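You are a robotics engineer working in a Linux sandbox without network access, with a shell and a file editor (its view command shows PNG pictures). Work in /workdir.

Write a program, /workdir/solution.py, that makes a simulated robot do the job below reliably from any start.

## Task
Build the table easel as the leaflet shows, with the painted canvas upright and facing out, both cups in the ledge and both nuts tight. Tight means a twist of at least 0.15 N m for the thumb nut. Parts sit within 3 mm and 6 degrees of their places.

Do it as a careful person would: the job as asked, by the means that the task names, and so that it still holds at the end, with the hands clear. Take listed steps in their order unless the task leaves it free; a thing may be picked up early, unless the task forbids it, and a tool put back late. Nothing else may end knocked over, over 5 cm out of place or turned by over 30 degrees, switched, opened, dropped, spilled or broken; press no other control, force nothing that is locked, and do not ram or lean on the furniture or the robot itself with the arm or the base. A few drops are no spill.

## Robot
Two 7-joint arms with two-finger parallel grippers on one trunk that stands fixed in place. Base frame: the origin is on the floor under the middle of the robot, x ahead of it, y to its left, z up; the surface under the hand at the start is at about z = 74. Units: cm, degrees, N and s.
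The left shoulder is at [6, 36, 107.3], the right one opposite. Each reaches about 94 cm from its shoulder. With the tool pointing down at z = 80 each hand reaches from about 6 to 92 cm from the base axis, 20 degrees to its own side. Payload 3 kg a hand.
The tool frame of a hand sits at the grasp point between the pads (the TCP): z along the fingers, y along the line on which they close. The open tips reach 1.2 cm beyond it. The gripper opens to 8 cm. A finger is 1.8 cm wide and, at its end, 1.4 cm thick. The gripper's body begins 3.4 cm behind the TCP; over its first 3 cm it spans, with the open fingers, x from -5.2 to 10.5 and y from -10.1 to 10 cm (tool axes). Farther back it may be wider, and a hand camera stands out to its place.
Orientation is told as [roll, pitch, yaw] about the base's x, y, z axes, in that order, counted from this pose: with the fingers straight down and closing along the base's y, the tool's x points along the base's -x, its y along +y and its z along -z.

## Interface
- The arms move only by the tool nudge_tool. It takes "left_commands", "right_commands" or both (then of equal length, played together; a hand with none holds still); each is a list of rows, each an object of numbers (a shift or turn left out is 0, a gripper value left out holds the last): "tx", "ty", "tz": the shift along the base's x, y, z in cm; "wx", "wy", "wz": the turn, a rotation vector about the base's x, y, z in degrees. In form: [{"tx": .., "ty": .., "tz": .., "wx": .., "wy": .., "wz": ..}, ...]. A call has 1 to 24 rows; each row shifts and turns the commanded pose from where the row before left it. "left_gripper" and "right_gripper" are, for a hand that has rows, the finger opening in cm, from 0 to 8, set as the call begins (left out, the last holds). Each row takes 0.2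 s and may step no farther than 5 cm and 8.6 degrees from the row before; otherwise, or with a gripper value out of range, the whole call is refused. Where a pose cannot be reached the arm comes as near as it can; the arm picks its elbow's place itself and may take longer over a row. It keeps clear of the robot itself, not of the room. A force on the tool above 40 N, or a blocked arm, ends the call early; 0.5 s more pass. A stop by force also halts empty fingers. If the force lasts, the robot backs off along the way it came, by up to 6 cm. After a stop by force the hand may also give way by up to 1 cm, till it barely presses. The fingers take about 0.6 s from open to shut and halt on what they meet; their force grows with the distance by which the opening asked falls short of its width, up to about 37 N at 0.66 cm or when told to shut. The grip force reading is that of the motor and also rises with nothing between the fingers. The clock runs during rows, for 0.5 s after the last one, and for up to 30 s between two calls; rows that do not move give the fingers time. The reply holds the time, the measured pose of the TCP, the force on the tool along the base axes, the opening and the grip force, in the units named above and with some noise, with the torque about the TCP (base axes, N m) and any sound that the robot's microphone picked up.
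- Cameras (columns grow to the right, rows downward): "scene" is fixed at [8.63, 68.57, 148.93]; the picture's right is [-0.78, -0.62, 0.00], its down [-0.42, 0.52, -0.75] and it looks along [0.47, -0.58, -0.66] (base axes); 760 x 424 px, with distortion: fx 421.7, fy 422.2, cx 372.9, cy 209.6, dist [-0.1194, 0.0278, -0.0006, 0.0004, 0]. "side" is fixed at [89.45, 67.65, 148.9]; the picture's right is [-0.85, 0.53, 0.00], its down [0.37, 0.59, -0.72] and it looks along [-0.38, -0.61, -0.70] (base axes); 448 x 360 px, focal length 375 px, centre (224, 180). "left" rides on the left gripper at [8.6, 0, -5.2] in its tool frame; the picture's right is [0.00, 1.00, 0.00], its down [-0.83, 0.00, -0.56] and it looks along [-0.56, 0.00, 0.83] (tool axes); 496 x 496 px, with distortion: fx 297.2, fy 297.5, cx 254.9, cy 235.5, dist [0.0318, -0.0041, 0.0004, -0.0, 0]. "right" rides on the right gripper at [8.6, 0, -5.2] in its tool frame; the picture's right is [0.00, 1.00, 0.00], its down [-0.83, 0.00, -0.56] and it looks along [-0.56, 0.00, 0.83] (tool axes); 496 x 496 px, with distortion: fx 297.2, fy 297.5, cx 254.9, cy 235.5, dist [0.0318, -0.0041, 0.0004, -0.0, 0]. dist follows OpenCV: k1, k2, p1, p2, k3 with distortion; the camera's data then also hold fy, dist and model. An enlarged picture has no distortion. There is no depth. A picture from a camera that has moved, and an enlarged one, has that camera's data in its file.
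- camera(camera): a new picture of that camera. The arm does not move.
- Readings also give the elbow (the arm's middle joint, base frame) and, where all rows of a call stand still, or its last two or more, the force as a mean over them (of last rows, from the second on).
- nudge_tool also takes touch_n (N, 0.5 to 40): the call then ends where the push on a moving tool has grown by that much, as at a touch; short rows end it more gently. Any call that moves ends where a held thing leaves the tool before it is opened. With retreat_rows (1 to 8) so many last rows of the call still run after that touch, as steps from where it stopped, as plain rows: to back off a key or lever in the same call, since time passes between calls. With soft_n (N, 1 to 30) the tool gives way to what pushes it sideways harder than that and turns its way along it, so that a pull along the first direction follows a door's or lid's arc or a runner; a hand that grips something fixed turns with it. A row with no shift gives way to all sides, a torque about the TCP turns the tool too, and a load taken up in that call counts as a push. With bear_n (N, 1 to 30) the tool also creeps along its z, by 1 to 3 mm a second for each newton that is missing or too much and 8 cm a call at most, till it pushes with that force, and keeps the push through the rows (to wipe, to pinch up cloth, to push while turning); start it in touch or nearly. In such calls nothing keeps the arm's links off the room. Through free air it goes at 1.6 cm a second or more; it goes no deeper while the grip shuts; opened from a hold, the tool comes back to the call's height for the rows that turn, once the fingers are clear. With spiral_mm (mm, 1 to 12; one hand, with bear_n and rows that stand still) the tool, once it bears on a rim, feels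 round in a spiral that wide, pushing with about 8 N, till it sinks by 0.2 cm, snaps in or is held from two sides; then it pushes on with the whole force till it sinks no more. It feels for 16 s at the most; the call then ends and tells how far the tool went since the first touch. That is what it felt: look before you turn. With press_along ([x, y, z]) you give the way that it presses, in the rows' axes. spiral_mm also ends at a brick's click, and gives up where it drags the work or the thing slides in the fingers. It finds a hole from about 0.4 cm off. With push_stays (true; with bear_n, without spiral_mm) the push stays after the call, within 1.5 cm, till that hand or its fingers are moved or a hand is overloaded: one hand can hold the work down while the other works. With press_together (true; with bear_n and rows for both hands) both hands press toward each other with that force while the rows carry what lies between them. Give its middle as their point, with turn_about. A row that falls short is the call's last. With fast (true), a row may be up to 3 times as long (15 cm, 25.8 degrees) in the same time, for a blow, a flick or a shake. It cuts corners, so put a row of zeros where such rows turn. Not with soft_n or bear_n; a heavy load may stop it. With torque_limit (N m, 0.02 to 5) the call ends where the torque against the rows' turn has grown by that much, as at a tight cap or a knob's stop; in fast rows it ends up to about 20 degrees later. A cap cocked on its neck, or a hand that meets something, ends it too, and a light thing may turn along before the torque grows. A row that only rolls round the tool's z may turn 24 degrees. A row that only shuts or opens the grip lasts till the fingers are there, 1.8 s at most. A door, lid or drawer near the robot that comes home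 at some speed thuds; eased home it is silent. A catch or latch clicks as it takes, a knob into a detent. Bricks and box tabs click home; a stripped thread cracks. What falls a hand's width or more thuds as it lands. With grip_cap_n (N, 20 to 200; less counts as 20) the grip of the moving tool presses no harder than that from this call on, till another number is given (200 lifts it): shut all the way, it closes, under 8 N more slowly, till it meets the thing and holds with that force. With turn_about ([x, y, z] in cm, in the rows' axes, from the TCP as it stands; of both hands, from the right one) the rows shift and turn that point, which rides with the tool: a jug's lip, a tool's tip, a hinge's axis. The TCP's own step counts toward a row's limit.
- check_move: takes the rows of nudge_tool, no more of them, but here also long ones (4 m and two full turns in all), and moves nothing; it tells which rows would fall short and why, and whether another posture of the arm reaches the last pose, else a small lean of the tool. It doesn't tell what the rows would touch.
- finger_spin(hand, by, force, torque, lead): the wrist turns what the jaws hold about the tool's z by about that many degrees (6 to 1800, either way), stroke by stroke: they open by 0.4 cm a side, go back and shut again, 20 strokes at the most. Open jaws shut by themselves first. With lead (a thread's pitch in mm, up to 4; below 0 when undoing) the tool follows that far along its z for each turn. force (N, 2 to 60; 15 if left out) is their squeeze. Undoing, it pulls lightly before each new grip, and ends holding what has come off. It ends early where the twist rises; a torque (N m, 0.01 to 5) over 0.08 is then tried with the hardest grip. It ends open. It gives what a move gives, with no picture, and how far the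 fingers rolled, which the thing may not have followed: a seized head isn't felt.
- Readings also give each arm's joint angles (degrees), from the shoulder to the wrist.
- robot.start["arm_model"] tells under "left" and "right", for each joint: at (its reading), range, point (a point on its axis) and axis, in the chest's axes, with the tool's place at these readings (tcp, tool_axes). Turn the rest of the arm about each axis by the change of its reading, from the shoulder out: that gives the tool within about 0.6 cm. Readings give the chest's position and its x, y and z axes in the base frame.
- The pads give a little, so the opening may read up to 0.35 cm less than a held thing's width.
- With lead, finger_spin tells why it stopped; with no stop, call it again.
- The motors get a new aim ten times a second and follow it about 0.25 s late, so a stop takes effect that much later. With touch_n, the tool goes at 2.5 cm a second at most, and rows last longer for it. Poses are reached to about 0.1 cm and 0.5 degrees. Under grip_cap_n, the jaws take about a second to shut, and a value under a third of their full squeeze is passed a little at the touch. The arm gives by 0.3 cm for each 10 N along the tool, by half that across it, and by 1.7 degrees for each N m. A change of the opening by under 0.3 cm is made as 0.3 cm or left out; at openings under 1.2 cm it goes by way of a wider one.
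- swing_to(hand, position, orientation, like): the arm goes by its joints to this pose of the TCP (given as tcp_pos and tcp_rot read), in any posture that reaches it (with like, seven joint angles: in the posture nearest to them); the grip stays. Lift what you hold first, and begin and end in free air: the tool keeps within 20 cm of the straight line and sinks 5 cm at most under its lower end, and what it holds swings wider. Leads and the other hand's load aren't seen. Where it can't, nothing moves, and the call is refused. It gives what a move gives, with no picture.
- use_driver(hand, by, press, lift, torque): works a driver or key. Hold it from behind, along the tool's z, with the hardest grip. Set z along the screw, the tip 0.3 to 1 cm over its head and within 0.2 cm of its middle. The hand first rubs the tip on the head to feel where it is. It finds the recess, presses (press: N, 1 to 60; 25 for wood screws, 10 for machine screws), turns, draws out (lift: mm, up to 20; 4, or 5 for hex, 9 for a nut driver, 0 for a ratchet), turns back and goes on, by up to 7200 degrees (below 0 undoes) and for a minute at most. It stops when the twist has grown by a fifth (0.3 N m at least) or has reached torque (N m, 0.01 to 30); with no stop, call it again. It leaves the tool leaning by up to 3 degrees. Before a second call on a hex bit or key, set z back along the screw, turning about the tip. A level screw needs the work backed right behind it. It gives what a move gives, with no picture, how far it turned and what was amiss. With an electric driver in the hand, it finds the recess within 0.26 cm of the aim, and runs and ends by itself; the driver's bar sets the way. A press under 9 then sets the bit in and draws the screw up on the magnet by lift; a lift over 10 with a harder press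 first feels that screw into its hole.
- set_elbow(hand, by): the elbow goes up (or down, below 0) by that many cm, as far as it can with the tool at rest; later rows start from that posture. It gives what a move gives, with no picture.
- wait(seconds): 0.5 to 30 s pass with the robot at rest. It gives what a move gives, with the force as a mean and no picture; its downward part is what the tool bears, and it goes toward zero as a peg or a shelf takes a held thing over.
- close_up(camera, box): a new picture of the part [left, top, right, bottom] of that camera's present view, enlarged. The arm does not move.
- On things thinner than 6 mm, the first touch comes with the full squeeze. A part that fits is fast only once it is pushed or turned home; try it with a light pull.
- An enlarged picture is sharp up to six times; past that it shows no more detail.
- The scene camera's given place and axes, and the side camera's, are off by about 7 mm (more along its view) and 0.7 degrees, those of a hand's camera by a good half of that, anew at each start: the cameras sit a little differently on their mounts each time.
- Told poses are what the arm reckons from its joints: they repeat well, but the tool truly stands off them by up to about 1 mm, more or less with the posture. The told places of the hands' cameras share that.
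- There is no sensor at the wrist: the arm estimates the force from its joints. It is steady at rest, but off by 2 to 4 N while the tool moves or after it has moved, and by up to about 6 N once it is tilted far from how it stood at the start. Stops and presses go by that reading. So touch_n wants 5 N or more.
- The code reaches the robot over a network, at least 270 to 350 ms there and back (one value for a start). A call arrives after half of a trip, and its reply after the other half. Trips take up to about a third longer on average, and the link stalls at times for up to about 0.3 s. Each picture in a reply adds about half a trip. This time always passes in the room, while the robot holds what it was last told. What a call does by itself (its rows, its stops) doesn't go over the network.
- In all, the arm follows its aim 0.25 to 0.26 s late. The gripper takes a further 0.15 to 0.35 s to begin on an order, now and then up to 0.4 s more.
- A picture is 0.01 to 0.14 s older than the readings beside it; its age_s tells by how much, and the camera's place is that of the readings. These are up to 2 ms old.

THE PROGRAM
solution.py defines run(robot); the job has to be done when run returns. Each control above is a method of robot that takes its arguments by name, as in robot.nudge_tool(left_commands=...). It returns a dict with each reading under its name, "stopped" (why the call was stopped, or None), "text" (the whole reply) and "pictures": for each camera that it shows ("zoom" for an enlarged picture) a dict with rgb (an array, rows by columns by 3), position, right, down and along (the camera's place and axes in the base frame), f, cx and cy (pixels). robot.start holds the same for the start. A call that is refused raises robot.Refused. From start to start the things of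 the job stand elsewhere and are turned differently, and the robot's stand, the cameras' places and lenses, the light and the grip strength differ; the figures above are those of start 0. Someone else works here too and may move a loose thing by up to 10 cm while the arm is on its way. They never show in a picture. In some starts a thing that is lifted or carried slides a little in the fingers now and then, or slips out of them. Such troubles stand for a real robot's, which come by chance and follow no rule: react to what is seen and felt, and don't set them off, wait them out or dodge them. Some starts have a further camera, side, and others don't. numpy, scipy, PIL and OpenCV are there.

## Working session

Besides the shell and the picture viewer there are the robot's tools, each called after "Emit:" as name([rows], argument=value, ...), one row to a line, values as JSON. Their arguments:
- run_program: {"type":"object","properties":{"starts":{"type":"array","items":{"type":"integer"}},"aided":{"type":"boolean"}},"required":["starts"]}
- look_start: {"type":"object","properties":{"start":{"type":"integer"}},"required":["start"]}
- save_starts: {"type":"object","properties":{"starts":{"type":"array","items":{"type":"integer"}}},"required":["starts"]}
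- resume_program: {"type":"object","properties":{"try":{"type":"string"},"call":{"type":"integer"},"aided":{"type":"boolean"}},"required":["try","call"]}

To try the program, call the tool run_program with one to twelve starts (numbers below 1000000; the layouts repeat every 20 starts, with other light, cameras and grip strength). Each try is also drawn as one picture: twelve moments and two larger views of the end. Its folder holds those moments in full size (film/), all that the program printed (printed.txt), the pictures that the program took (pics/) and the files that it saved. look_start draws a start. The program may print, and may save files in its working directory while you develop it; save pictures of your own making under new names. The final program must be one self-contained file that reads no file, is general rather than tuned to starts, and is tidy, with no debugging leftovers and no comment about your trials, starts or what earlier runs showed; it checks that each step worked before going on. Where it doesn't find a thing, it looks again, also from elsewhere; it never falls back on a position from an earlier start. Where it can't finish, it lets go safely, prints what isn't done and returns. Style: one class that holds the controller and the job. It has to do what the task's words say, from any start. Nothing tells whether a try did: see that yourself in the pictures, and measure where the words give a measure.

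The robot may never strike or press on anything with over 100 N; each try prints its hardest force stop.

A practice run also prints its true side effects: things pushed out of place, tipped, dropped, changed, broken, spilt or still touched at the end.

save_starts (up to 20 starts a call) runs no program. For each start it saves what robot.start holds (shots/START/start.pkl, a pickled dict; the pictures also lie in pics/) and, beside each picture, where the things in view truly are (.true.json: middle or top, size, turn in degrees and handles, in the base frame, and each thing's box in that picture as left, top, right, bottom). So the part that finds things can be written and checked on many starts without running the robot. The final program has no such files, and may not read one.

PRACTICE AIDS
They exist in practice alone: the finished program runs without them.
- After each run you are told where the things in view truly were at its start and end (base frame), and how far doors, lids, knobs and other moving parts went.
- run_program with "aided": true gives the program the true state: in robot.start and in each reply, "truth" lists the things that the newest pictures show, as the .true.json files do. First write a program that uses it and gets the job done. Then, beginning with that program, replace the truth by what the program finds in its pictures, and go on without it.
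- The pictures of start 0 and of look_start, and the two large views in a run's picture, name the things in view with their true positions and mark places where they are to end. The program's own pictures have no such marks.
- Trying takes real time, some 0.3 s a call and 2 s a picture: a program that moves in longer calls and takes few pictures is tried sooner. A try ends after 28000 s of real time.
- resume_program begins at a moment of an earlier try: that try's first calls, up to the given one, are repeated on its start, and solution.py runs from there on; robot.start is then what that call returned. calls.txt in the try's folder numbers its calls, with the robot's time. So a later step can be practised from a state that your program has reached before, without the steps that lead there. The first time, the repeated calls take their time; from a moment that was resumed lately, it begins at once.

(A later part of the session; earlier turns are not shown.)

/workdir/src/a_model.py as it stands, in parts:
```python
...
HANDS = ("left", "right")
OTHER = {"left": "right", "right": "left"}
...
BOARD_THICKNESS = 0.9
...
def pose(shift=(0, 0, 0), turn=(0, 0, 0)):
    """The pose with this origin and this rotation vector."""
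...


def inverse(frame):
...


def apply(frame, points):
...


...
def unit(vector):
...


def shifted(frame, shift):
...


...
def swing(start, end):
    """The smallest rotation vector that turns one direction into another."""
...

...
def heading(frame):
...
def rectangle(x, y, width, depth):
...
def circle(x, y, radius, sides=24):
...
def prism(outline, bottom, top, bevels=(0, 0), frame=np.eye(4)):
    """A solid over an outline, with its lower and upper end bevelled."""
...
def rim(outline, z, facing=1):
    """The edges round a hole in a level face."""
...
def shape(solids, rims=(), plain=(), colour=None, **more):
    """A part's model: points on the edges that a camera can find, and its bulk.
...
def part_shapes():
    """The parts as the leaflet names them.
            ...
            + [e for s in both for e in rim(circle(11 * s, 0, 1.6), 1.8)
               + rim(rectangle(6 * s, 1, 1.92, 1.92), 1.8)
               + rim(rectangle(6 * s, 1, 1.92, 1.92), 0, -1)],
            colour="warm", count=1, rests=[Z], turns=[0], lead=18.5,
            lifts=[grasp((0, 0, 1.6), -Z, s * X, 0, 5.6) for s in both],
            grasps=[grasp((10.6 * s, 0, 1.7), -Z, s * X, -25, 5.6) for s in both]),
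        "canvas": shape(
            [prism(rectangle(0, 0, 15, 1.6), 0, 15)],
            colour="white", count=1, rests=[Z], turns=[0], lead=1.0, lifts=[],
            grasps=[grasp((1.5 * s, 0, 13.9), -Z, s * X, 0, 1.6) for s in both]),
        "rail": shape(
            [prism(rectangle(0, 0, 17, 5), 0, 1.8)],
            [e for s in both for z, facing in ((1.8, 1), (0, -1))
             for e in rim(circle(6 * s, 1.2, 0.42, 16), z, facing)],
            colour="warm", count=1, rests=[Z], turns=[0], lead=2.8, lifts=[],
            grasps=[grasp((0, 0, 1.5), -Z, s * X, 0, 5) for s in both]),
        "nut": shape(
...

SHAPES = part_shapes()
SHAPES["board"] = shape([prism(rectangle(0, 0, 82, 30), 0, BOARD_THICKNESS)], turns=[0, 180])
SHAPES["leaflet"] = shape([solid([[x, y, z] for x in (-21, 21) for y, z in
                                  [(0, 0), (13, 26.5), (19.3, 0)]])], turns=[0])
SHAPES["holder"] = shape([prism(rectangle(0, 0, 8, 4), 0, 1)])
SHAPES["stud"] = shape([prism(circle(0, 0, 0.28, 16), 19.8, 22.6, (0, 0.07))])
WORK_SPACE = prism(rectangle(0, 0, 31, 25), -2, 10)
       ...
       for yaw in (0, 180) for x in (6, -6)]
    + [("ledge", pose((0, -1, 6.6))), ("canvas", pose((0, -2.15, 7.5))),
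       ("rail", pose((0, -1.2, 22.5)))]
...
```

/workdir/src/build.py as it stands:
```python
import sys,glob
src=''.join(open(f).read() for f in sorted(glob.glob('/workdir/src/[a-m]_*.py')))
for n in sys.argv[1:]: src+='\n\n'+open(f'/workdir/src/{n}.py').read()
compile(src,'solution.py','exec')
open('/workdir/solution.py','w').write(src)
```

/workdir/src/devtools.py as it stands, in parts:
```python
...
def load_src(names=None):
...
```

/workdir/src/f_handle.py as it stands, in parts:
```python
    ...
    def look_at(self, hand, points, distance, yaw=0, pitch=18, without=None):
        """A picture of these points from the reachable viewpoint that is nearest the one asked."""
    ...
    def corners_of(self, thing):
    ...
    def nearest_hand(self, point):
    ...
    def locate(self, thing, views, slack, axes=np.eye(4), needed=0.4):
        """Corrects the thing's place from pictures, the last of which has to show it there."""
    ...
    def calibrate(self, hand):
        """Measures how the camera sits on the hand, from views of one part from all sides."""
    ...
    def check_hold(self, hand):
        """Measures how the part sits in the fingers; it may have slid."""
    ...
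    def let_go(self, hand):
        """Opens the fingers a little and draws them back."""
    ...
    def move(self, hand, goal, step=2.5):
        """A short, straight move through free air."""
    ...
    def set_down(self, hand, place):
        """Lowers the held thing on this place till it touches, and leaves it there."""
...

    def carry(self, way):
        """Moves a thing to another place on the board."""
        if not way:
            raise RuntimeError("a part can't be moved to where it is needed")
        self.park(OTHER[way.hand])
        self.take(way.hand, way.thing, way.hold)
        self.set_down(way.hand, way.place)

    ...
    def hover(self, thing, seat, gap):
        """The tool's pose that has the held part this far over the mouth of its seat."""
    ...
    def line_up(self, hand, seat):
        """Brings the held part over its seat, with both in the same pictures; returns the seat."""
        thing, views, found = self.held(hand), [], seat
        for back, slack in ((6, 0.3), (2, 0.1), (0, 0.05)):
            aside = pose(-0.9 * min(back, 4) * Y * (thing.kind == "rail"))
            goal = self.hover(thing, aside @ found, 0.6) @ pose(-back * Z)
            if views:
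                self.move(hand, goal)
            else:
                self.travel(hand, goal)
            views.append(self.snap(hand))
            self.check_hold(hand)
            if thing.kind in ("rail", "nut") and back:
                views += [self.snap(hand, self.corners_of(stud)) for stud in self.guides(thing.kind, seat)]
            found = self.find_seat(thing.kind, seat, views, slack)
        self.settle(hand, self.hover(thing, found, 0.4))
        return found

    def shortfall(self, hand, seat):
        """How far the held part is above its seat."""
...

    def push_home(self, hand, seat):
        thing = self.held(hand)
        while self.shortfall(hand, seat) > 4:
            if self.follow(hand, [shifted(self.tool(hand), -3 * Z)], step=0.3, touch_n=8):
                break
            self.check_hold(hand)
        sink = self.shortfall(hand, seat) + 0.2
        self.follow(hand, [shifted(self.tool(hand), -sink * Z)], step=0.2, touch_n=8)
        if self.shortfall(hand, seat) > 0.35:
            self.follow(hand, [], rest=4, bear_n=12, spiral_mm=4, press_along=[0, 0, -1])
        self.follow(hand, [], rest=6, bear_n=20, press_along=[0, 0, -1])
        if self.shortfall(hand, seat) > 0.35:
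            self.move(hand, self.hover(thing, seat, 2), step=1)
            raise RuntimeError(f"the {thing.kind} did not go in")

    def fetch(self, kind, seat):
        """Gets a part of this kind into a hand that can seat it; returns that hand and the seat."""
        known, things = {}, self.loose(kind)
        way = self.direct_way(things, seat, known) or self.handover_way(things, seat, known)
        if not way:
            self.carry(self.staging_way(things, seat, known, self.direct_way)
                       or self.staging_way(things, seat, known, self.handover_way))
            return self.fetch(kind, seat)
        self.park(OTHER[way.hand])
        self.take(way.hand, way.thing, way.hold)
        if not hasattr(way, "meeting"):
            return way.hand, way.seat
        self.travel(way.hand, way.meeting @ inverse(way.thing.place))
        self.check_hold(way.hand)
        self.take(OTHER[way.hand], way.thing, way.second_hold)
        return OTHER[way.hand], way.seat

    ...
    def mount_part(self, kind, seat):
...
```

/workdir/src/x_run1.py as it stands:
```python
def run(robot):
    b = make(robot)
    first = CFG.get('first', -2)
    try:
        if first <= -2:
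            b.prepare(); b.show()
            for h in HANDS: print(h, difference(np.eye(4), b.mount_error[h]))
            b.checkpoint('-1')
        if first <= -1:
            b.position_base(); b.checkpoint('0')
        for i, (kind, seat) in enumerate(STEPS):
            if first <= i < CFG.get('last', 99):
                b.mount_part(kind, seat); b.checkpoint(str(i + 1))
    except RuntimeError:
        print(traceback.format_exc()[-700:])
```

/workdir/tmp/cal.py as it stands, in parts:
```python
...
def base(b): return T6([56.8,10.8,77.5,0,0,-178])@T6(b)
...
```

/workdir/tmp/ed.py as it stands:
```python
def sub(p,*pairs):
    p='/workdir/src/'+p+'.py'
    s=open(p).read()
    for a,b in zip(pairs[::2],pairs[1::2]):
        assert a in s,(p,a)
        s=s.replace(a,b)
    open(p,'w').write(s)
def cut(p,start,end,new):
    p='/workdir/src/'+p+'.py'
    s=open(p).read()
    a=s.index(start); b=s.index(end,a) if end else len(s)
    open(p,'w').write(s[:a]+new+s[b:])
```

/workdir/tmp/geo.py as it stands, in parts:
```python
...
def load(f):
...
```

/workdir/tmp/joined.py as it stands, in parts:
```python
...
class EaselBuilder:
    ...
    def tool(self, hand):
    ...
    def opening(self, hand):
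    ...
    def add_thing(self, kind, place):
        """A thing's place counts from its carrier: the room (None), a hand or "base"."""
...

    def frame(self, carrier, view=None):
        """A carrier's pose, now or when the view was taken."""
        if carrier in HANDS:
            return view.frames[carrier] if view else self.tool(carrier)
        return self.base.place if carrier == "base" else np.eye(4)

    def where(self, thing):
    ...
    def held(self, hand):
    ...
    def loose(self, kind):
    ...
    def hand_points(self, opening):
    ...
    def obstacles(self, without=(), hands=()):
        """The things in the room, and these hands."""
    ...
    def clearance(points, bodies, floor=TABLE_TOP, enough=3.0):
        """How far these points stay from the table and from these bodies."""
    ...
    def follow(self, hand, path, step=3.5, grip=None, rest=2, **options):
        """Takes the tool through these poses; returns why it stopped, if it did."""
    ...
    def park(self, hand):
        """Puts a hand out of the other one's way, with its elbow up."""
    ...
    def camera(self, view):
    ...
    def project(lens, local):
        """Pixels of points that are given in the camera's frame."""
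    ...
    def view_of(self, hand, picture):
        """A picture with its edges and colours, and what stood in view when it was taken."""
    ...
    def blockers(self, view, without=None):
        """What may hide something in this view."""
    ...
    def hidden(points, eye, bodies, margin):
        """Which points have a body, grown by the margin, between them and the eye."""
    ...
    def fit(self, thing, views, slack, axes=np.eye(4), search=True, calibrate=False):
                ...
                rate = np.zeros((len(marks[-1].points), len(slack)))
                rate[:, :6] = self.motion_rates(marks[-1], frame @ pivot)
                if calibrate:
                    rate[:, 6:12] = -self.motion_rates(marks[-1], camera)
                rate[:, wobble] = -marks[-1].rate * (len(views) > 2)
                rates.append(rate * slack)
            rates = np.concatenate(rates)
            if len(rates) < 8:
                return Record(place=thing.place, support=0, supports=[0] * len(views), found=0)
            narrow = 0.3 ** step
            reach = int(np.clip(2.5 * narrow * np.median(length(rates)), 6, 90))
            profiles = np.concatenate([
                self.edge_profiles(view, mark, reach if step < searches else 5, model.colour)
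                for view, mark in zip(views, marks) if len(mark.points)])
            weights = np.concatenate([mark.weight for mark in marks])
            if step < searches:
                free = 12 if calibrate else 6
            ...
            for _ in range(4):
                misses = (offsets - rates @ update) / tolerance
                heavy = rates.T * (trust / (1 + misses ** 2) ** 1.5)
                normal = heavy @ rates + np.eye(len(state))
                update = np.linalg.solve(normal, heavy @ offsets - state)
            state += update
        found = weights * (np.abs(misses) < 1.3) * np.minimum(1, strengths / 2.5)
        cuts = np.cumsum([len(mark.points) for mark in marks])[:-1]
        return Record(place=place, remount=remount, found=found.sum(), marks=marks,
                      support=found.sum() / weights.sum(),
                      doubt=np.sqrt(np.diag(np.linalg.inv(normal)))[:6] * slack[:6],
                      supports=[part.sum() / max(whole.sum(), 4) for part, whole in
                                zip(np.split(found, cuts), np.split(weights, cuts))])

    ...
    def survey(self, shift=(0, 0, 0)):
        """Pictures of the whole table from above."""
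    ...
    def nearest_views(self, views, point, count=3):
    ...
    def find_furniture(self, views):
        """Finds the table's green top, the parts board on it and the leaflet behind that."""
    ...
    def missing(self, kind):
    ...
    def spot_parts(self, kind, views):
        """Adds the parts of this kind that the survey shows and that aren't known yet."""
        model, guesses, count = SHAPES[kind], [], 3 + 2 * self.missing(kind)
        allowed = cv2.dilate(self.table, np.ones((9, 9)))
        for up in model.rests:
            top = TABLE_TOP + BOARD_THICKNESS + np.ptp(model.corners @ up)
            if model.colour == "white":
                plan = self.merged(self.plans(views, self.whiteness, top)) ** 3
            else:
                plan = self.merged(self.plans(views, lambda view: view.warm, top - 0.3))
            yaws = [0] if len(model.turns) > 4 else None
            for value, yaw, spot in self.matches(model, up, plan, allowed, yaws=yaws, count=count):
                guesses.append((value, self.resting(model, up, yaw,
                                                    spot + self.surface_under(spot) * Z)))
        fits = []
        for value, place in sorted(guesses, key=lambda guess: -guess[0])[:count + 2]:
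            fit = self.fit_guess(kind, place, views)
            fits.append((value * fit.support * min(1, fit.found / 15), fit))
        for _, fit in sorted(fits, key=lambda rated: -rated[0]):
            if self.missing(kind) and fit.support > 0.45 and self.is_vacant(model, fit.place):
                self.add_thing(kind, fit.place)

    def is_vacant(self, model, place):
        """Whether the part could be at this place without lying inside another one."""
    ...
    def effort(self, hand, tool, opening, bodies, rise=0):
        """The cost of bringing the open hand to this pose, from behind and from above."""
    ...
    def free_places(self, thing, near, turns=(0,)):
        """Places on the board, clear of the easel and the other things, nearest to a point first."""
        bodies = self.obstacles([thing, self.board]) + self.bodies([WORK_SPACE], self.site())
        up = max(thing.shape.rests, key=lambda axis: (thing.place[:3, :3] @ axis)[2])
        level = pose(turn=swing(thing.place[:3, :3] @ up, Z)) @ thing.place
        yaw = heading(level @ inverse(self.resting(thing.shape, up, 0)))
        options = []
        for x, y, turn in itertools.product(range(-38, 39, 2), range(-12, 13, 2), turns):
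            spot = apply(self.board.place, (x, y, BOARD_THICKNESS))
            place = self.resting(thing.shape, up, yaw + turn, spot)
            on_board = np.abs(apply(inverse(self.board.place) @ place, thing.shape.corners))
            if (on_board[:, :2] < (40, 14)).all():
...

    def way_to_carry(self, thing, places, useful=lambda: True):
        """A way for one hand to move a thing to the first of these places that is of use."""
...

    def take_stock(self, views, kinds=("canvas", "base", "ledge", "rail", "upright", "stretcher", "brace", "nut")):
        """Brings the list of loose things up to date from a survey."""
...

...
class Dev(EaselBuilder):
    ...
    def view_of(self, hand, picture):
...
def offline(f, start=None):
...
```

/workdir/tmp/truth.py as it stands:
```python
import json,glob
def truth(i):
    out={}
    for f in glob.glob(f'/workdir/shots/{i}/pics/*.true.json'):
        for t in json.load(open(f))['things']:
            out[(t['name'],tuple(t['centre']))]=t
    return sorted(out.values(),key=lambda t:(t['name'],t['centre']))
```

View /workdir/tmp/a.png

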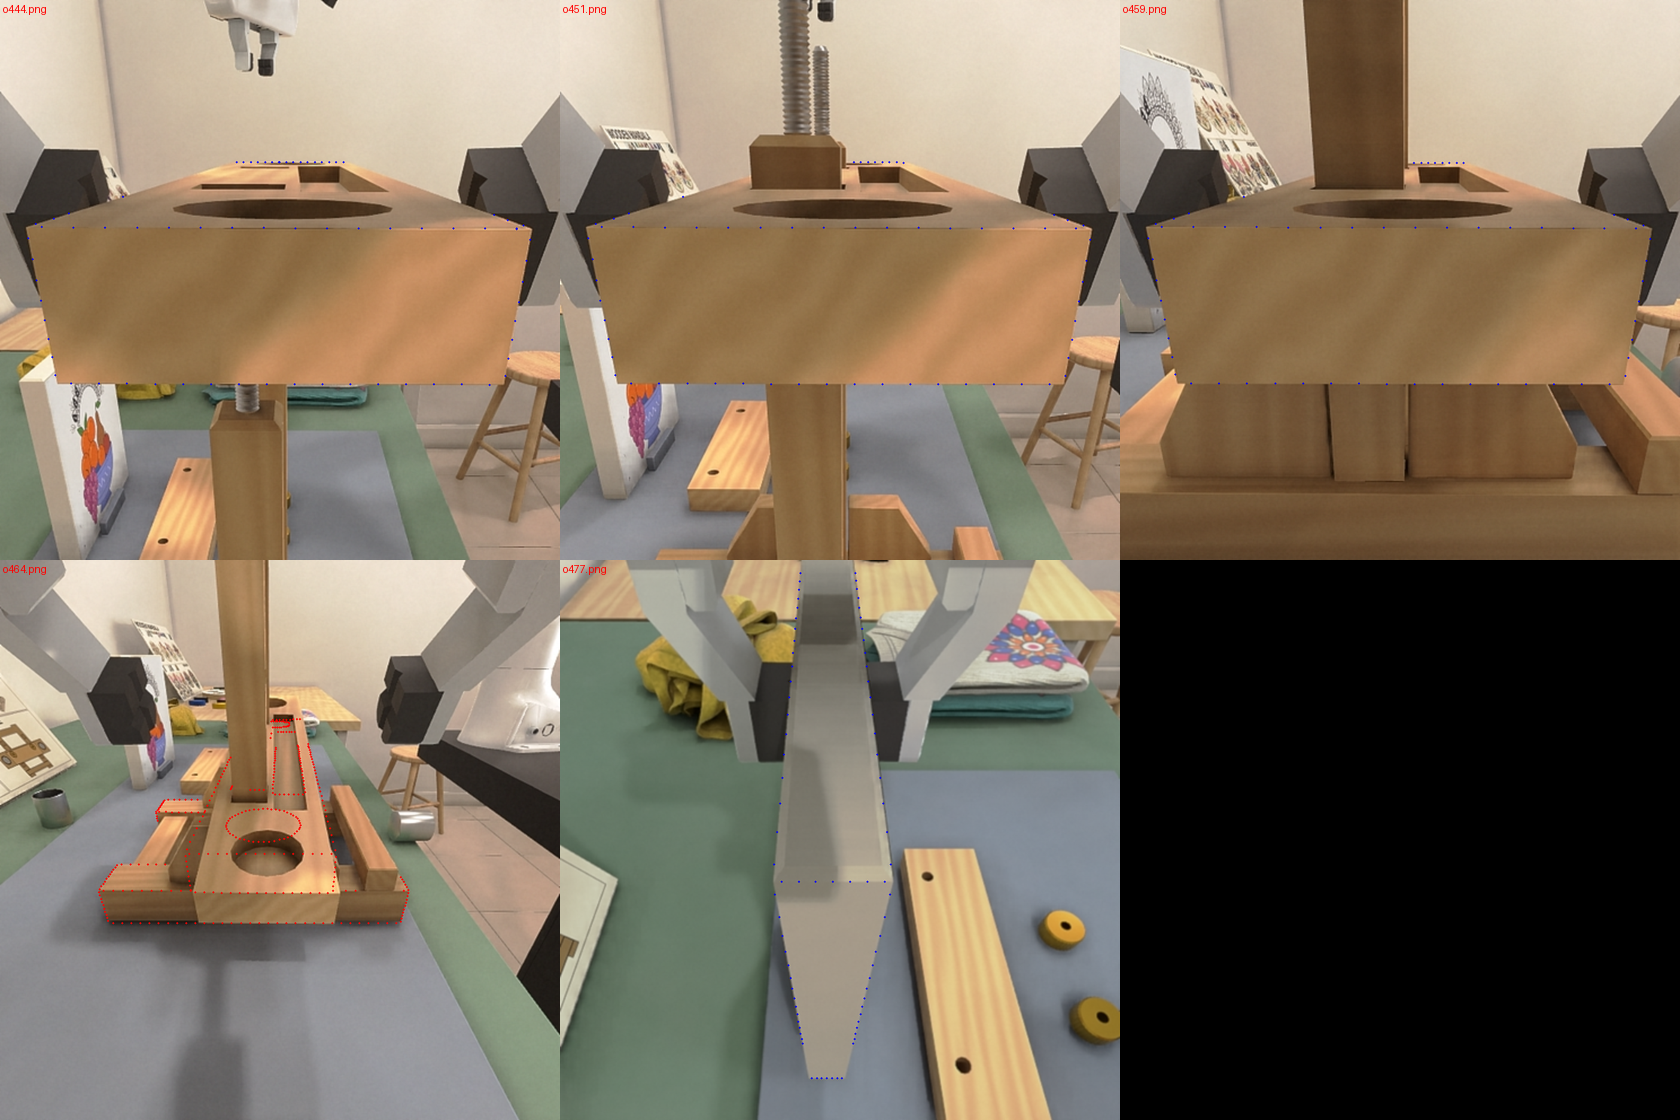

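```bash
cd /workdir && PYTHONPATH=tmp python3 - <<'E'
from ed import *
sub('f_handle','''(thing.kind == "rail"))''','''(thing.kind in ("canvas", "rail")))''')
cut('f_handle','    def push_home','    def fetch','''    def push_home(self, hand, seat):
        """Lowers the part into its seat. Pressing on the ledge's ends would lever it up again."""
        thing = self.held(hand)
        while self.shortfall(hand, seat) > 4:
            if self.follow(hand, [self.hover(thing, seat, self.shortfall(hand, seat) - 3 - thing.shape.lead)], step=0.3, touch_n=8):
                break
            self.check_hold(hand)
        gentle = thing.kind in ("ledge", "cup")
        sink = self.shortfall(hand, seat) + (-0.05 if gentle else 0.2)
        self.follow(hand, [shifted(self.tool(hand), -sink * Z)], step=0.2, touch_n=6 if gentle else 8)
        if not gentle:
            if self.shortfall(hand, seat) > 0.35:
                self.follow(hand, [], rest=4, bear_n=12, spiral_mm=4, press_along=[0, 0, -1])
            self.follow(hand, [], rest=6, bear_n=15, press_along=[0, 0, -1])
        if self.shortfall(hand, seat) > 0.35:
            self.move(hand, self.hover(thing, seat, 2), step=1)
            raise RuntimeError(f"the {thing.kind} did not go in")

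''')
E
python3 src/build.py x_dev x_run1
```

```text
(no output)
```

Emit:
resume_program(try="runs/015_start10", call=402)

```text
start 10: the program ran to its end; ended at 1005 s after 95 calls; force stops 0; side effects: none; picture: runs/019_start10/film.png
truly, at the start (base frame, cm): easel base middle [60.1, 12.1, 76.2], turned -90.0 degrees; front stretcher middle [55.6, 34.0, 75.8], turned -90.0 degrees; upright middle [45.9, 37.5, 75.8], turned -155.0 degrees; corner brace middle [47.4, -2.0, 75.6], turned -110.0 degrees; corner brace middle [47.4, -9.7, 75.6], turned -110.0 degrees; upright middle [50.9, 37.5, 75.8], turned -155.0 degrees; corner brace middle [47.5, -17.4, 75.6], turned -110.0 degrees; corner brace middle [47.5, -25.1, 75.6], turned -110.0 degrees; canvas ledge middle [73.7, 39.2, 75.7], turned 65.0 degrees; painted canvas middle [69.7, -9.9, 82.4], turned -90.0 degrees; clamp rail middle [61.5, -9.4, 75.8], turned -90.0 degrees; dipper cup middle [75.9, 5.8, 75.7], turned 18.0 degrees; dipper cup middle [39.0, 8.6, 75.5], turned 93.0 degrees; thumb nut middle [47.6, 5.9, 75.5], turned -43.0 degrees; thumb nut middle [55.4, 0.4, 75.5], turned -7.0 degrees; long grey parts board middle [58.1, 12.1, 75.0], turned -90.0 degrees
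truly, at the end (base frame, cm): easel base middle [53.6, 14.9, 76.2], turned -89.0 degrees; front stretcher middle [46.0, 14.8, 77.8], turned 91.0 degrees; upright middle [53.6, 20.9, 88.0], turned -179.0 degrees; corner brace middle [56.7, 21.0, 79.0], turned -89.0 degrees; corner brace middle [56.9, 8.9, 79.0], turned -90.0 degrees; upright middle [53.8, 8.9, 88.0], turned -89.0 degrees; corner brace middle [50.4, 20.9, 79.0], turned 90.0 degrees; corner brace middle [50.6, 8.9, 79.0], turned 90.0 degrees; canvas ledge middle [52.7, 14.9, 82.4], turned -89.0 degrees; painted canvas middle [51.6, 14.8, 90.2], turned 91.0 degrees; clamp rail middle [58.4, -5.1, 75.8], turned -89.0 degrees; dipper cup middle [75.9, 5.8, 75.7], turned 18.0 degrees; dipper cup middle [39.0, 8.6, 75.5], turned 93.0 degrees; thumb nut middle [54.2, -11.9, 75.5], turned -45.0 degrees; thumb nut middle [54.2, -6.1, 75.5], turned -8.0 degrees; long grey parts board middle [58.1, 12.1, 75.0], turned -90.0 degrees
 fit canvas@right v482 sup [0.91] n=39 d [ 0.  0. -0.] [-0.  0. -0.] sd [0.01 0.   0.02]
[482]   fit canvas@right v482 sup [0.91] n=39 d [ 0.  0. -0.] [-0.  0. -0.] sd [0.01 0.   0.02]
[482]   fit base@None v481 sup [0.81 0.86] n=103 d [-0.04 -0.01  0.03] [ 0. -0.  0.] sd [0.01 0.01 0.02]
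[482]   fit ledge@base v481 sup [0.84 0.94] n=130 d [0.03 0.02 0.  ] [-0.  -0.   0.1] sd [0.01 0.01 0.04]
[485]   fit canvas@right v485 sup [0.94] n=41 d [0.01 0.   0.  ] [ 0.  0. -0.] sd [0.01 0.   0.02]
[485]   fit base@None v484 sup [0.81 0.88 0.92] n=163 d [ 0.01  0.01 -0.02] [ 0. -0. -0.] sd [0.02 0.02 0.03]
[485]   fit ledge@base v484 sup [0.91 0.98 0.97] n=183 d [ 0.02  0.02 -0.06] [-0.   0.   0.2] sd [0.02 0.02 0.04]
[488]   shortfall 1.36
[488]   shortfall 1.36
[489]   nudge_tool right {'touch_n': 8} -> stopped in row 9 (right hand): the force on the tool changed by as much as was asked; the commanded pose now lies on the row's line, as far along as the tool got F [0.3, -1.9, 0.1] at [51.66 13.27 96.57] op 1.57
[489]   shortfall 0.22
[490]   nudge_tool right {'bear_n': 15, 'press_along': [0, 0, -1]} -> None F [-1.2, -3.7, 15.1] at [51.71 13.31 96.54] op 1.57
[490]   shortfall 0.19
[493]   fit base@None v493 sup [0.89] n=74 d [ 0.05 -0.01 -0.01] [ 0.  0. -0.] sd [0.01 0.01 0.03]
[493]   fit ledge@base v493 sup [0.92] n=50 d [ 0.    0.04 -0.1 ] [-0.   0.   0.2] sd [0.01 0.02 0.07]
[493]   fit canvas@base v493 sup [0.89] n=34 d [ 0.01 -0.    0.23] [ 0.4 -0.3  0.3] sd [0.05 0.05 0.04]
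== 9 at call 493 cpu 12
[494] take rail right at [61.4 -9.7 76.4] z [ 0. -0. -1.] x [ 0. -1.  0.]
[497]   fit rail@None v497 sup [0.05] n=3 d [-0.08 -0.1  -0.01] [-0.1 -0.   1. ] sd [0.04 0.28 0.14]
[497]   fit rail@None v497 sup [0.05] n=3 d [-0.97 -0.08 -0.01] [-0.1 -0.1  3.5] sd [0.05 0.18 0.13]
in mount_part
    hand, seat = self.fetch(kind, seat)
                 ~~~~~~~~~~^^^^^^^^^^^^
  File "solution.py", line 1286, in fetch
    self.take(way.hand, way.thing, way.hold)
    ~~~~~~~~~^^^^^^^^^^^^^^^^^^^^^^^^^^^^^^^
  File "solution.py", line 1429, in take
    return super().take(hand, thing, hold)
           ~~~~~~~~~~~~^^^^^^^^^^^^^^^^^^^
  File "solution.py", line 1140, in take
    self.locate(thing, views, [slack, slack, 0.15, 1, 1, 8 * slack])
    ~~~~~~~~~~~^^^^^^^^^^^^^^^^^^^^^^^^^^^^^^^^^^^^^^^^^^^^^^^^^^^^^
  File "solution.py", line 1104, in locate
    raise RuntimeError(f"the {thing.kind} is not where it was expected")
RuntimeError: the rail is not where it was expected
```

```bash
cd /workdir && cat > tmp/t12.py <<'E'
import sys; sys.path.insert(0,'src')
from devtools import *
globals().update(load_src(['x_dev']))
ims=[]
for n,m in ((408,413),(426,433)):
    f=f'runs/019_start10/v{n}.pkl'
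    b=offline(f); hand,pic,_=pickle.load(open(f,'rb')); v=b.view_of(hand,pic)
    L=b.loose('ledge')[0]; b.locate(L,[v],[.3,.3,.1,1,1,2])
    im=cv2.resize(pic['rgb'][:,:,::-1],None,fx=2,fy=2,interpolation=cv2.INTER_CUBIC)
    for d,c in ((0.6,(0,0,255)),(0.9,(255,0,0)),(1.2,(0,255,0))):
        pts=[a+(e-a)*s for a,e,_,_ in rim(rectangle(0,-1.15,15.2,1.7),1.8-d) for s in np.linspace(0,1,12)]+[a for s in (-1,1) for a,_,_,_ in rim(circle(11*s,0,1.6),1.8-d)]
        for u in b.project(pic,apply(inverse(b.camera(v))@L.place,pts)): cv2.circle(im,tuple(np.rint((u+.5)*2-.5).astype(int).tolist()),1,c,-1)
    ims.append(im[::-1,::-1])
cv2.imwrite('tmp/a.png',np.hstack(ims))
E
python3 tmp/t12.py
```

```text
[0]   fit ledge@None v0 sup [1.] n=156 d [-0.02 -0.02 -0.  ] [-0.  0.  0.] sd [0.   0.01 0.01]
[0]   fit ledge@None v0 sup [0.99] n=228 d [0.02 0.06 0.01] [-0.1 -0.1 -0.1] sd [0.01 0.   0.  ]
```

View /workdir/tmp/a.png

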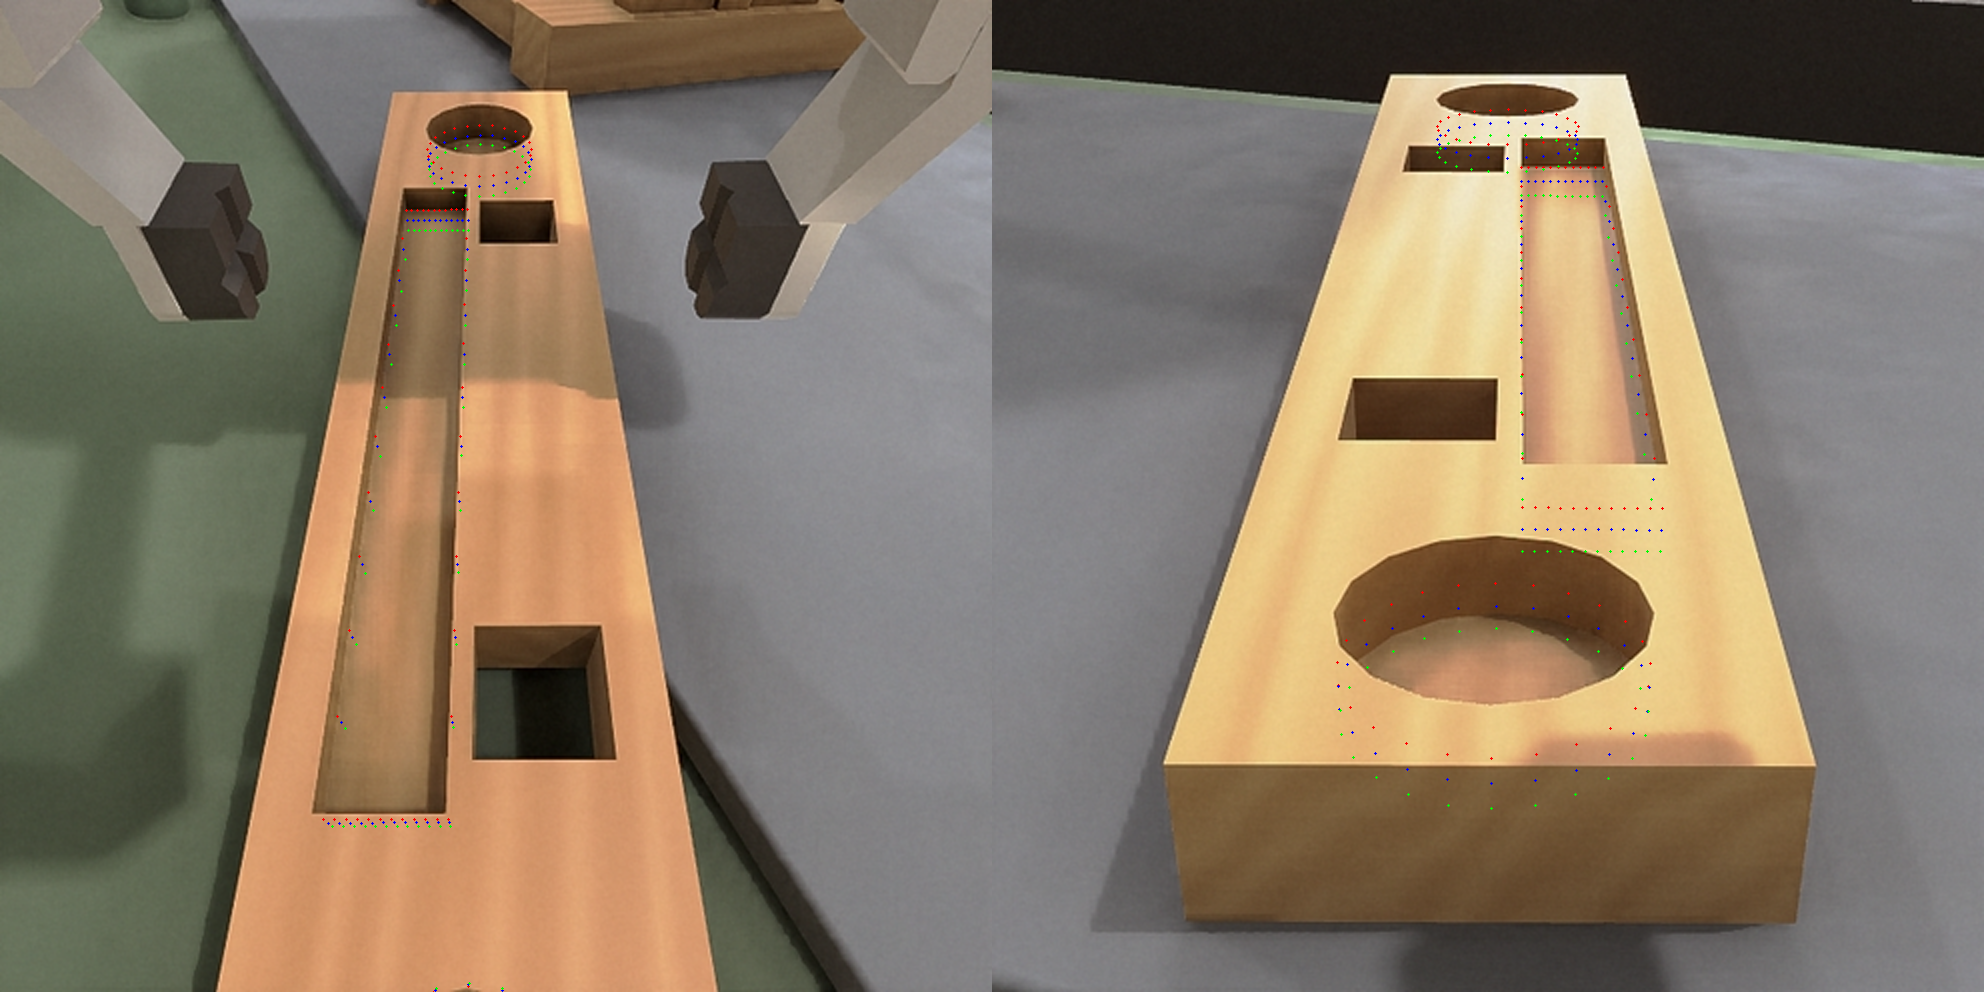

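```bash
cd /workdir && ls runs/015_start10/v0[0-2]*.pkl; python3 - <<'E'
import pickle,cv2,numpy as np,glob
ims=[]
for f in sorted(glob.glob('runs/015_start10/v0[0-2]*.pkl'))[:6]:
    ims.append(pickle.load(open(f,'rb'))[1]['rgb'][::-1,::-1,::-1])
cv2.imwrite('tmp/a.png',np.vstack([np.hstack(ims[:3]),np.hstack(ims[3:])]))
E
```

```text
runs/015_start10/v005.pkl
runs/015_start10/v008.pkl
runs/015_start10/v011.pkl
runs/015_start10/v016.pkl
runs/015_start10/v019.pkl
runs/015_start10/v022.pkl
runs/015_start10/v027.pkl
```

View /workdir/tmp/a.png

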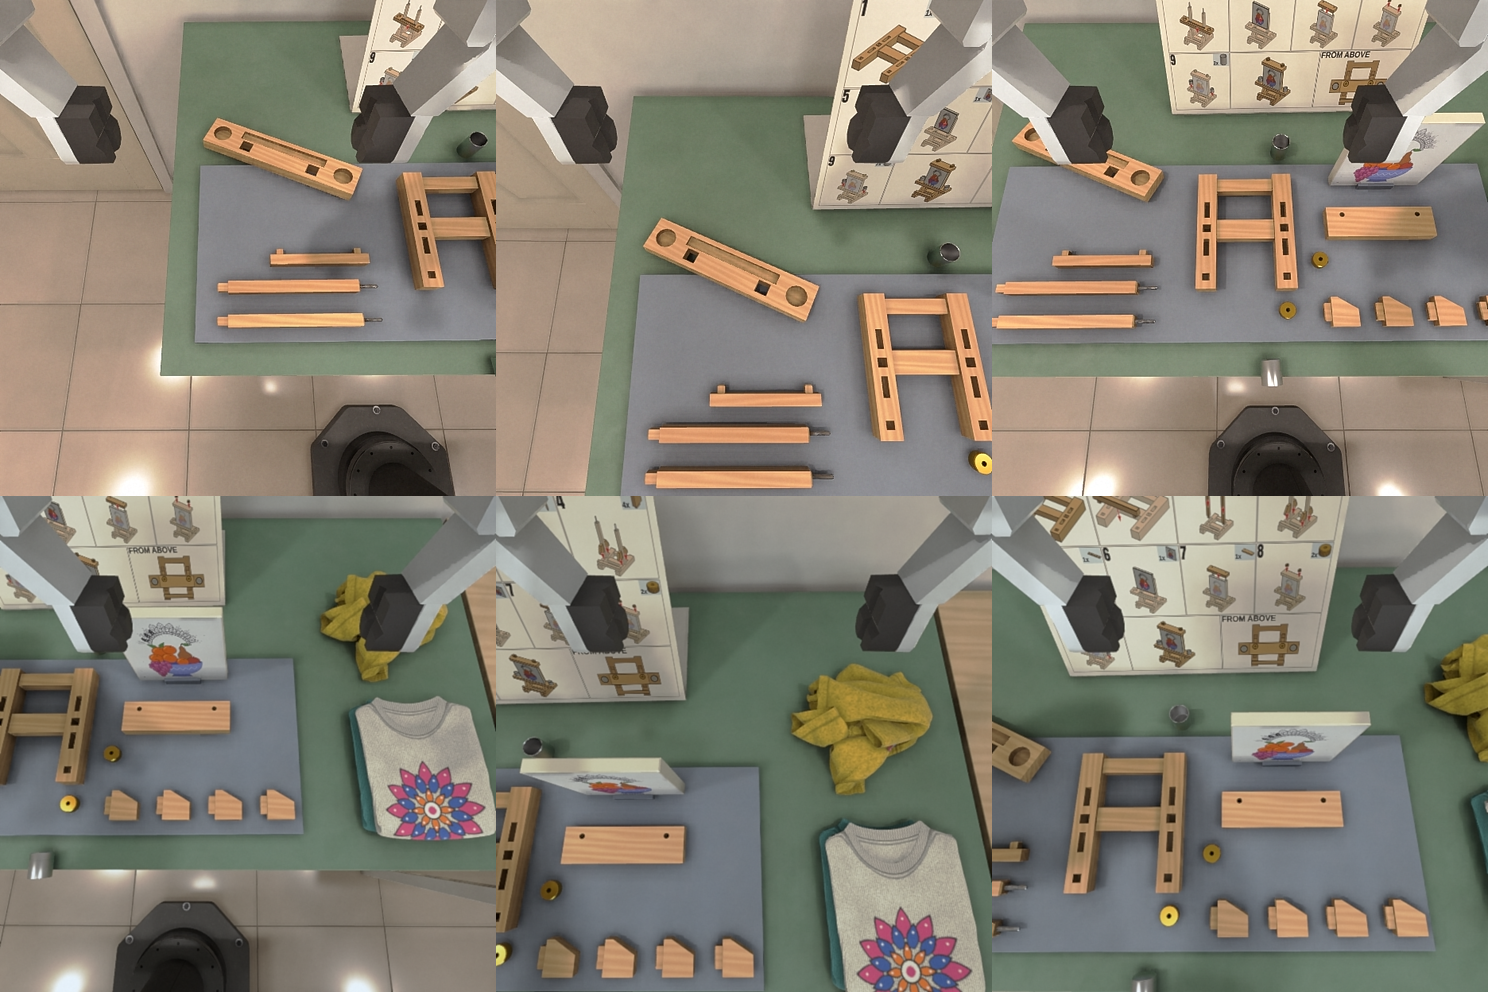

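```bash
cd /workdir && PYTHONPATH=tmp python3 - <<'E'
from ed import *
sub('a_model','pose((0, -2.15, 7.5))','pose((0, -2.15, 7.8))','''colour="white", count=1, rests=[Z], turns=[0], lead=1.0''','''colour="white", count=1, rests=[Z], turns=[0], lead=0.6''',
 'prism(rectangle(0, 0, 8, 4), 0, 1)','prism(rectangle(0, 0, 7, 3), 0, 1)')
sub('d_find','''                self.add_thing(kind, fit.place)

''','''                self.add_thing(kind, self.facing_out(fit.place, views) if kind == "canvas"
                               else fit.place)

    def facing_out(self, place, views):
        """The canvas's pose with the more colourful of its faces as the front."""
        def colourfulness(frame):
            points = apply(frame, [(x, -0.8, z) for x in range(-5, 6) for z in range(2, 13)])
            for view in sorted(views, key=lambda view: (inverse(frame) @ view.told)[1, 3]):
                eye = self.camera(view)[:3, 3]
                pixels = self.project(view.lens, apply(inverse(self.camera(view)), points))
                seen = ((pixels > 0) & (pixels < view.warm.shape[::-1])).all(1)
                seen &= ~self.hidden(points, eye, self.blockers(view), 0.3)
                if seen.mean() > 0.6 and unit(eye - points[0]) @ frame[:3, 1] < -0.2:
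                    columns, rows = pixels[seen].astype(int).T
                    return view.greenness[rows, columns].std()
            return 0.05

        return max((place, place @ pose(turn=180 * Z)), key=colourfulness)

''')
cut('g_job','    def take_stock',None,'''    def take_stock(self, views, kinds=KINDS):
        """Brings the list of loose things up to date from a survey."""
        if not self.board:
            self.find_furniture(views)
        for thing in [thing for kind in kinds for thing in self.loose(kind)]:
            nearest = self.nearest_views(views, apply(thing.place, thing.shape.middle))
            fit = self.fit(thing, nearest, [0.1, 0.1, 0.05, 0.5, 0.5, 1], search=False)
            if fit.support < 0.4 and fit.expected > 8:
                self.forget(thing)
        for kind in kinds:
            if self.missing(kind):
                self.spot_parts(kind, views)
        self.base = next(iter(self.loose("base")), self.base)

    def site(self):
        """The base's place for the build: on the board, between the parts, facing the robot."""
        board = self.board.place
        back = np.clip(52 - board[0, 3], -4.5, 4.5)
        return board @ pose((-3, back, BOARD_THICKNESS))

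    def prepare(self):
        views = self.survey()
        self.take_stock(views, ("canvas", "base", "rail"))
        for hand in HANDS:
            self.calibrate(hand)
        self.things, self.board = [], None
        self.take_stock(views)
        for canvas in self.loose("canvas"):
            self.add_thing("holder", canvas.place)

    def position_base(self):
        zone = self.bodies([WORK_SPACE], self.site())
        for thing in self.loose("cup") + self.loose("nut"):
            if self.clearance(self.corners_of(thing), zone, 0) < 1:
                self.carry(self.way_to_carry(thing, self.free_places(thing, thing.place[:3, 3])))
        self.carry(self.way_to_carry(self.base, [self.site()]))
        hand = self.nearest_hand(self.base.place[:3, 3])
        view = self.look_at(hand, self.corners_of(self.base), 32)
        self.locate(self.base, [view], [0.3, 0.3, 0.05, 0.1, 0.1, 2])

    def free_hands(self):
        """Puts down whatever the hands hold, and takes them out of the way."""
        for hand in sorted(HANDS, key=lambda hand: bool(self.held(hand))):
            thing = self.held(hand)
            if thing and self.opening(hand) < thing.width - 0.6:
                self.forget(thing)
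            if self.held(hand):
                self.lay_down(hand)
            elif self.clearance(apply(self.tool(hand), self.hand_points(self.opening(hand))),
                                self.obstacles(hands=[OTHER[hand]])) < 1.5:
                self.let_go(hand)
            self.park(hand)

    def persist(self, step, *arguments):
        """Does a step; after any trouble, looks over the table afresh and tries it again."""
        for shift in [None, (0, 0, 0), (5, 6, 0), (-6, -7, 0), (0, 0, 0), (9, -4, 0), (-4, 8, 0)]:
            try:
                if shift:
                    self.free_hands()
                    self.take_stock(self.survey(shift))
                return step(*arguments)
            except RuntimeError as trouble:
                print(f"Trouble: {trouble}.")
        raise RuntimeError("too many tries")
''')
sub('a_model','''SHAPES = part_shapes()
''','''SHAPES = part_shapes()
KINDS = ("canvas", "base", "ledge", "rail", "upright", "stretcher", "brace", "nut")
''')
sub('b_motion','''    def frame(self, carrier''','''    def forget(self, thing):
        self.things = [other for other in self.things if other is not thing]

    def frame(self, carrier''')
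sub('c_vision','''supports=[0] * len(views), found=0)''','''supports=[0] * len(views), found=0,
                              expected=0)''','''found=found.sum(), marks=marks,''','''found=found.sum(), expected=weights.sum(), marks=marks,''')
sub('f_handle','''    def carry(self, way):''','''    def lay_down(self, hand):
        """Gets rid of a held part safely, at a free place on the board."""
        thing = self.held(hand)
        self.move(hand, shifted(self.tool(hand), 2 * Z))
        now = self.where(thing)
        bodies = self.obstacles([thing])
        for place in self.free_places(thing, now[:3, 3], (0, 90, -90, 180)):
            if self.effort(hand, place @ inverse(thing.place), thing.width + 1.2, bodies) < 3:
                return self.set_down(hand, place)
        raise RuntimeError(f"there is no place to put the {thing.kind} down")

    def carry(self, way):''')
sub('e_plan','''        up = max(thing.shape.rests, key=lambda axis: (thing.place[:3, :3] @ axis)[2])
        level = pose(turn=swing(thing.place[:3, :3] @ up, Z)) @ thing.place
''','''        now = self.where(thing)
        up = max(thing.shape.rests, key=lambda axis: (now[:3, :3] @ axis)[2])
        level = pose(turn=swing(now[:3, :3] @ up, Z)) @ now
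''')
sub('x_run1','b.mount_part(kind, seat);','b.persist(b.mount_part, kind, seat);','b.position_base();','b.persist(b.position_base);')
E
cat > tmp/t13.py <<'E'
import sys; sys.path.insert(0,'src')
from devtools import *
globals().update(load_src(['x_dev']))
vs=[]
for n in (5,8,11,16,19,22):
    f=f'runs/015_start10/v{n:03d}.pkl'; b=offline(f); hand,pic,_=pickle.load(open(f,'rb')); vs.append(b.view_of(hand,pic))
b=offline('runs/015_start10/state_-1.pkl'); c=b.loose('canvas')[0]; b.forget(c)
import builtins
def mx(a,key): 
    print([key(x) for x in a]); return builtins.max(a,key=key)
b.facing_out.__func__.__globals__['max']=lambda *a,**k: mx(*a,**k) if getattr(k.get('key'),'__name__','')=='colourfulness' else builtins.max(*a,**k)
print(heading(c.place),heading(b.facing_out(c.place,vs)))
E
python3 tmp/t13.py
echo '{"verbose":2,"first":9,"last":11,"state":"/workdir/runs/019_start10/state_9.pkl"}' > tmp/dev.json && python3 src/build.py x_dev x_run1
```

```text
[0.05, np.float32(0.15059027)]
90.11521058327016 -89.88478941672987
```

Emit:
resume_program(try="runs/019_start10", call=493)

```text
start 10: the program ran to its end; ended at 1072 s after 67 calls; force stops 0; side effects: none; picture: runs/020_start10/film.png
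truly, at the start (base frame, cm): easel base middle [60.1, 12.1, 76.2], turned -90.0 degrees; front stretcher middle [55.6, 34.0, 75.8], turned -90.0 degrees; upright middle [45.9, 37.5, 75.8], turned -155.0 degrees; corner brace middle [47.4, -2.0, 75.6], turned -110.0 degrees; corner brace middle [47.4, -9.7, 75.6], turned -110.0 degrees; upright middle [50.9, 37.5, 75.8], turned -155.0 degrees; corner brace middle [47.5, -17.4, 75.6], turned -110.0 degrees; corner brace middle [47.5, -25.1, 75.6], turned -110.0 degrees; canvas ledge middle [73.7, 39.2, 75.7], turned 65.0 degrees; painted canvas middle [69.7, -9.9, 82.4], turned -90.0 degrees; clamp rail middle [61.5, -9.4, 75.8], turned -90.0 degrees; dipper cup middle [75.9, 5.8, 75.7], turned 18.0 degrees; dipper cup middle [39.0, 8.6, 75.5], turned 93.0 degrees; thumb nut middle [47.6, 5.9, 75.5], turned -43.0 degrees; thumb nut middle [55.4, 0.4, 75.5], turned -7.0 degrees; long grey parts board middle [58.1, 12.1, 75.0], turned -90.0 degrees
truly, at the end (base frame, cm): easel base middle [53.6, 14.9, 76.2], turned -89.0 degrees; front stretcher middle [46.0, 14.8, 77.8], turned 91.0 degrees; upright middle [53.6, 20.9, 88.0], turned -179.0 degrees; corner brace middle [56.7, 21.0, 79.0], turned -89.0 degrees; corner brace middle [56.9, 8.9, 79.0], turned -90.0 degrees; upright middle [53.8, 8.9, 88.0], turned -89.0 degrees; corner brace middle [50.4, 20.9, 79.0], turned 90.0 degrees; corner brace middle [50.6, 8.9, 79.0], turned 90.0 degrees; canvas ledge middle [52.7, 14.9, 82.4], turned -89.0 degrees; painted canvas middle [51.6, 14.8, 90.2], turned 91.0 degrees; clamp rail middle [58.4, -5.1, 75.8], turned -90.0 degrees; dipper cup middle [75.9, 5.8, 75.7], turned 18.0 degrees; dipper cup middle [39.0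, 8.6, 75.5], turned 93.0 degrees; thumb nut middle [54.2, -11.9, 75.5], turned -45.0 degrees; thumb nut middle [54.2, -6.1, 75.5], turned -8.0 degrees; folded white t-shirt middle [53.7, -47.0, 77.1], turned -89.0 degrees
t to [ 58.  58. 112.] top 120 left hand would fall short: row 1, 2, 3 (row 1: the arm is stretched; short by 2.3 cm and 0.0 degrees; another posture of the arm reaches the last pose)
[552]   cannot follow left to [ 58.  58. 112.] top 124 left hand would fall short: row 1, 2, 3, 4 (row 1: the arm is stretched; short by 2.7 cm and 0.0 degrees; another posture of the arm reaches the last pose)
[553]   cannot follow left to [ 58.  58. 112.] top 128 left hand would fall short: row 1, 2, 3, 4, 5 (row 1: the arm is stretched; short by 3.0 cm and 0.0 degrees; another posture of the arm reaches the last pose)
[554]   cannot follow left to [ 58.  58. 112.] top 132 left hand would fall short: row 1, 2, 3, 4, 5, 6 (row 1: the arm is stretched; short by 3.2 cm and 0.0 degrees; another posture of the arm reaches the last pose)
Trouble: the left hand has no clear route.
[555]   cannot follow left to [ 58.  58. 112.] top 113 left hand would fall short: row 2, 3, 4, 5, 6, 7, 8 (row 2: joint 4 at its end (1 is at the shoulder); short by 1.6 cm and 2.0 degrees; another posture of the arm reaches the last pose)
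[556]   cannot follow left to [ 58.  58. 112.] top 116 left hand would fall short: row 1 (row 1: the arm is stretched; short by 2.8 cm and 0.0 degrees; another posture of the arm reaches the last pose)
[557]   cannot follow left to [ 58.  58. 112.] top 120 left hand would fall short: row 1, 2, 3 (row 1: the arm is stretched; short by 2.3 cm and 0.0 degrees; another posture of the arm reaches the last pose)
[558]   cannot follow left to [ 58.  58. 112.] top 124 left hand would fall short: row 1, 2, 3, 4 (row 1: the arm is stretched; short by 2.7 cm and 0.0 degrees; another posture of the arm reaches the last pose)
[559]   cannot follow left to [ 58.  58. 112.] top 128 left hand would fall short: row 1, 2, 3, 4, 5 (row 1: the arm is stretched; short by 3.0 cm and 0.0 degrees; another posture of the arm reaches the last pose)
[560]   cannot follow left to [ 58.  58. 112.] top 132 left hand would fall short: row 1, 2, 3, 4, 5, 6 (row 1: the arm is stretched; short by 3.2 cm and 0.0 degrees; another posture of the arm reaches the last pose)
Trouble: the left hand has no clear route.
Traceback (most recent call last):
  File "solution.py", line 1534, in run
    b.persist(b.mount_part, kind, seat); b.checkpoint(str(i + 1))
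    ~~~~~~~~~^^^^^^^^^^^^^^^^^^^^^^^^^^
  File "solution.py", line 1420, in persist
    raise RuntimeError("too many tries")
RuntimeError: too many tries
```

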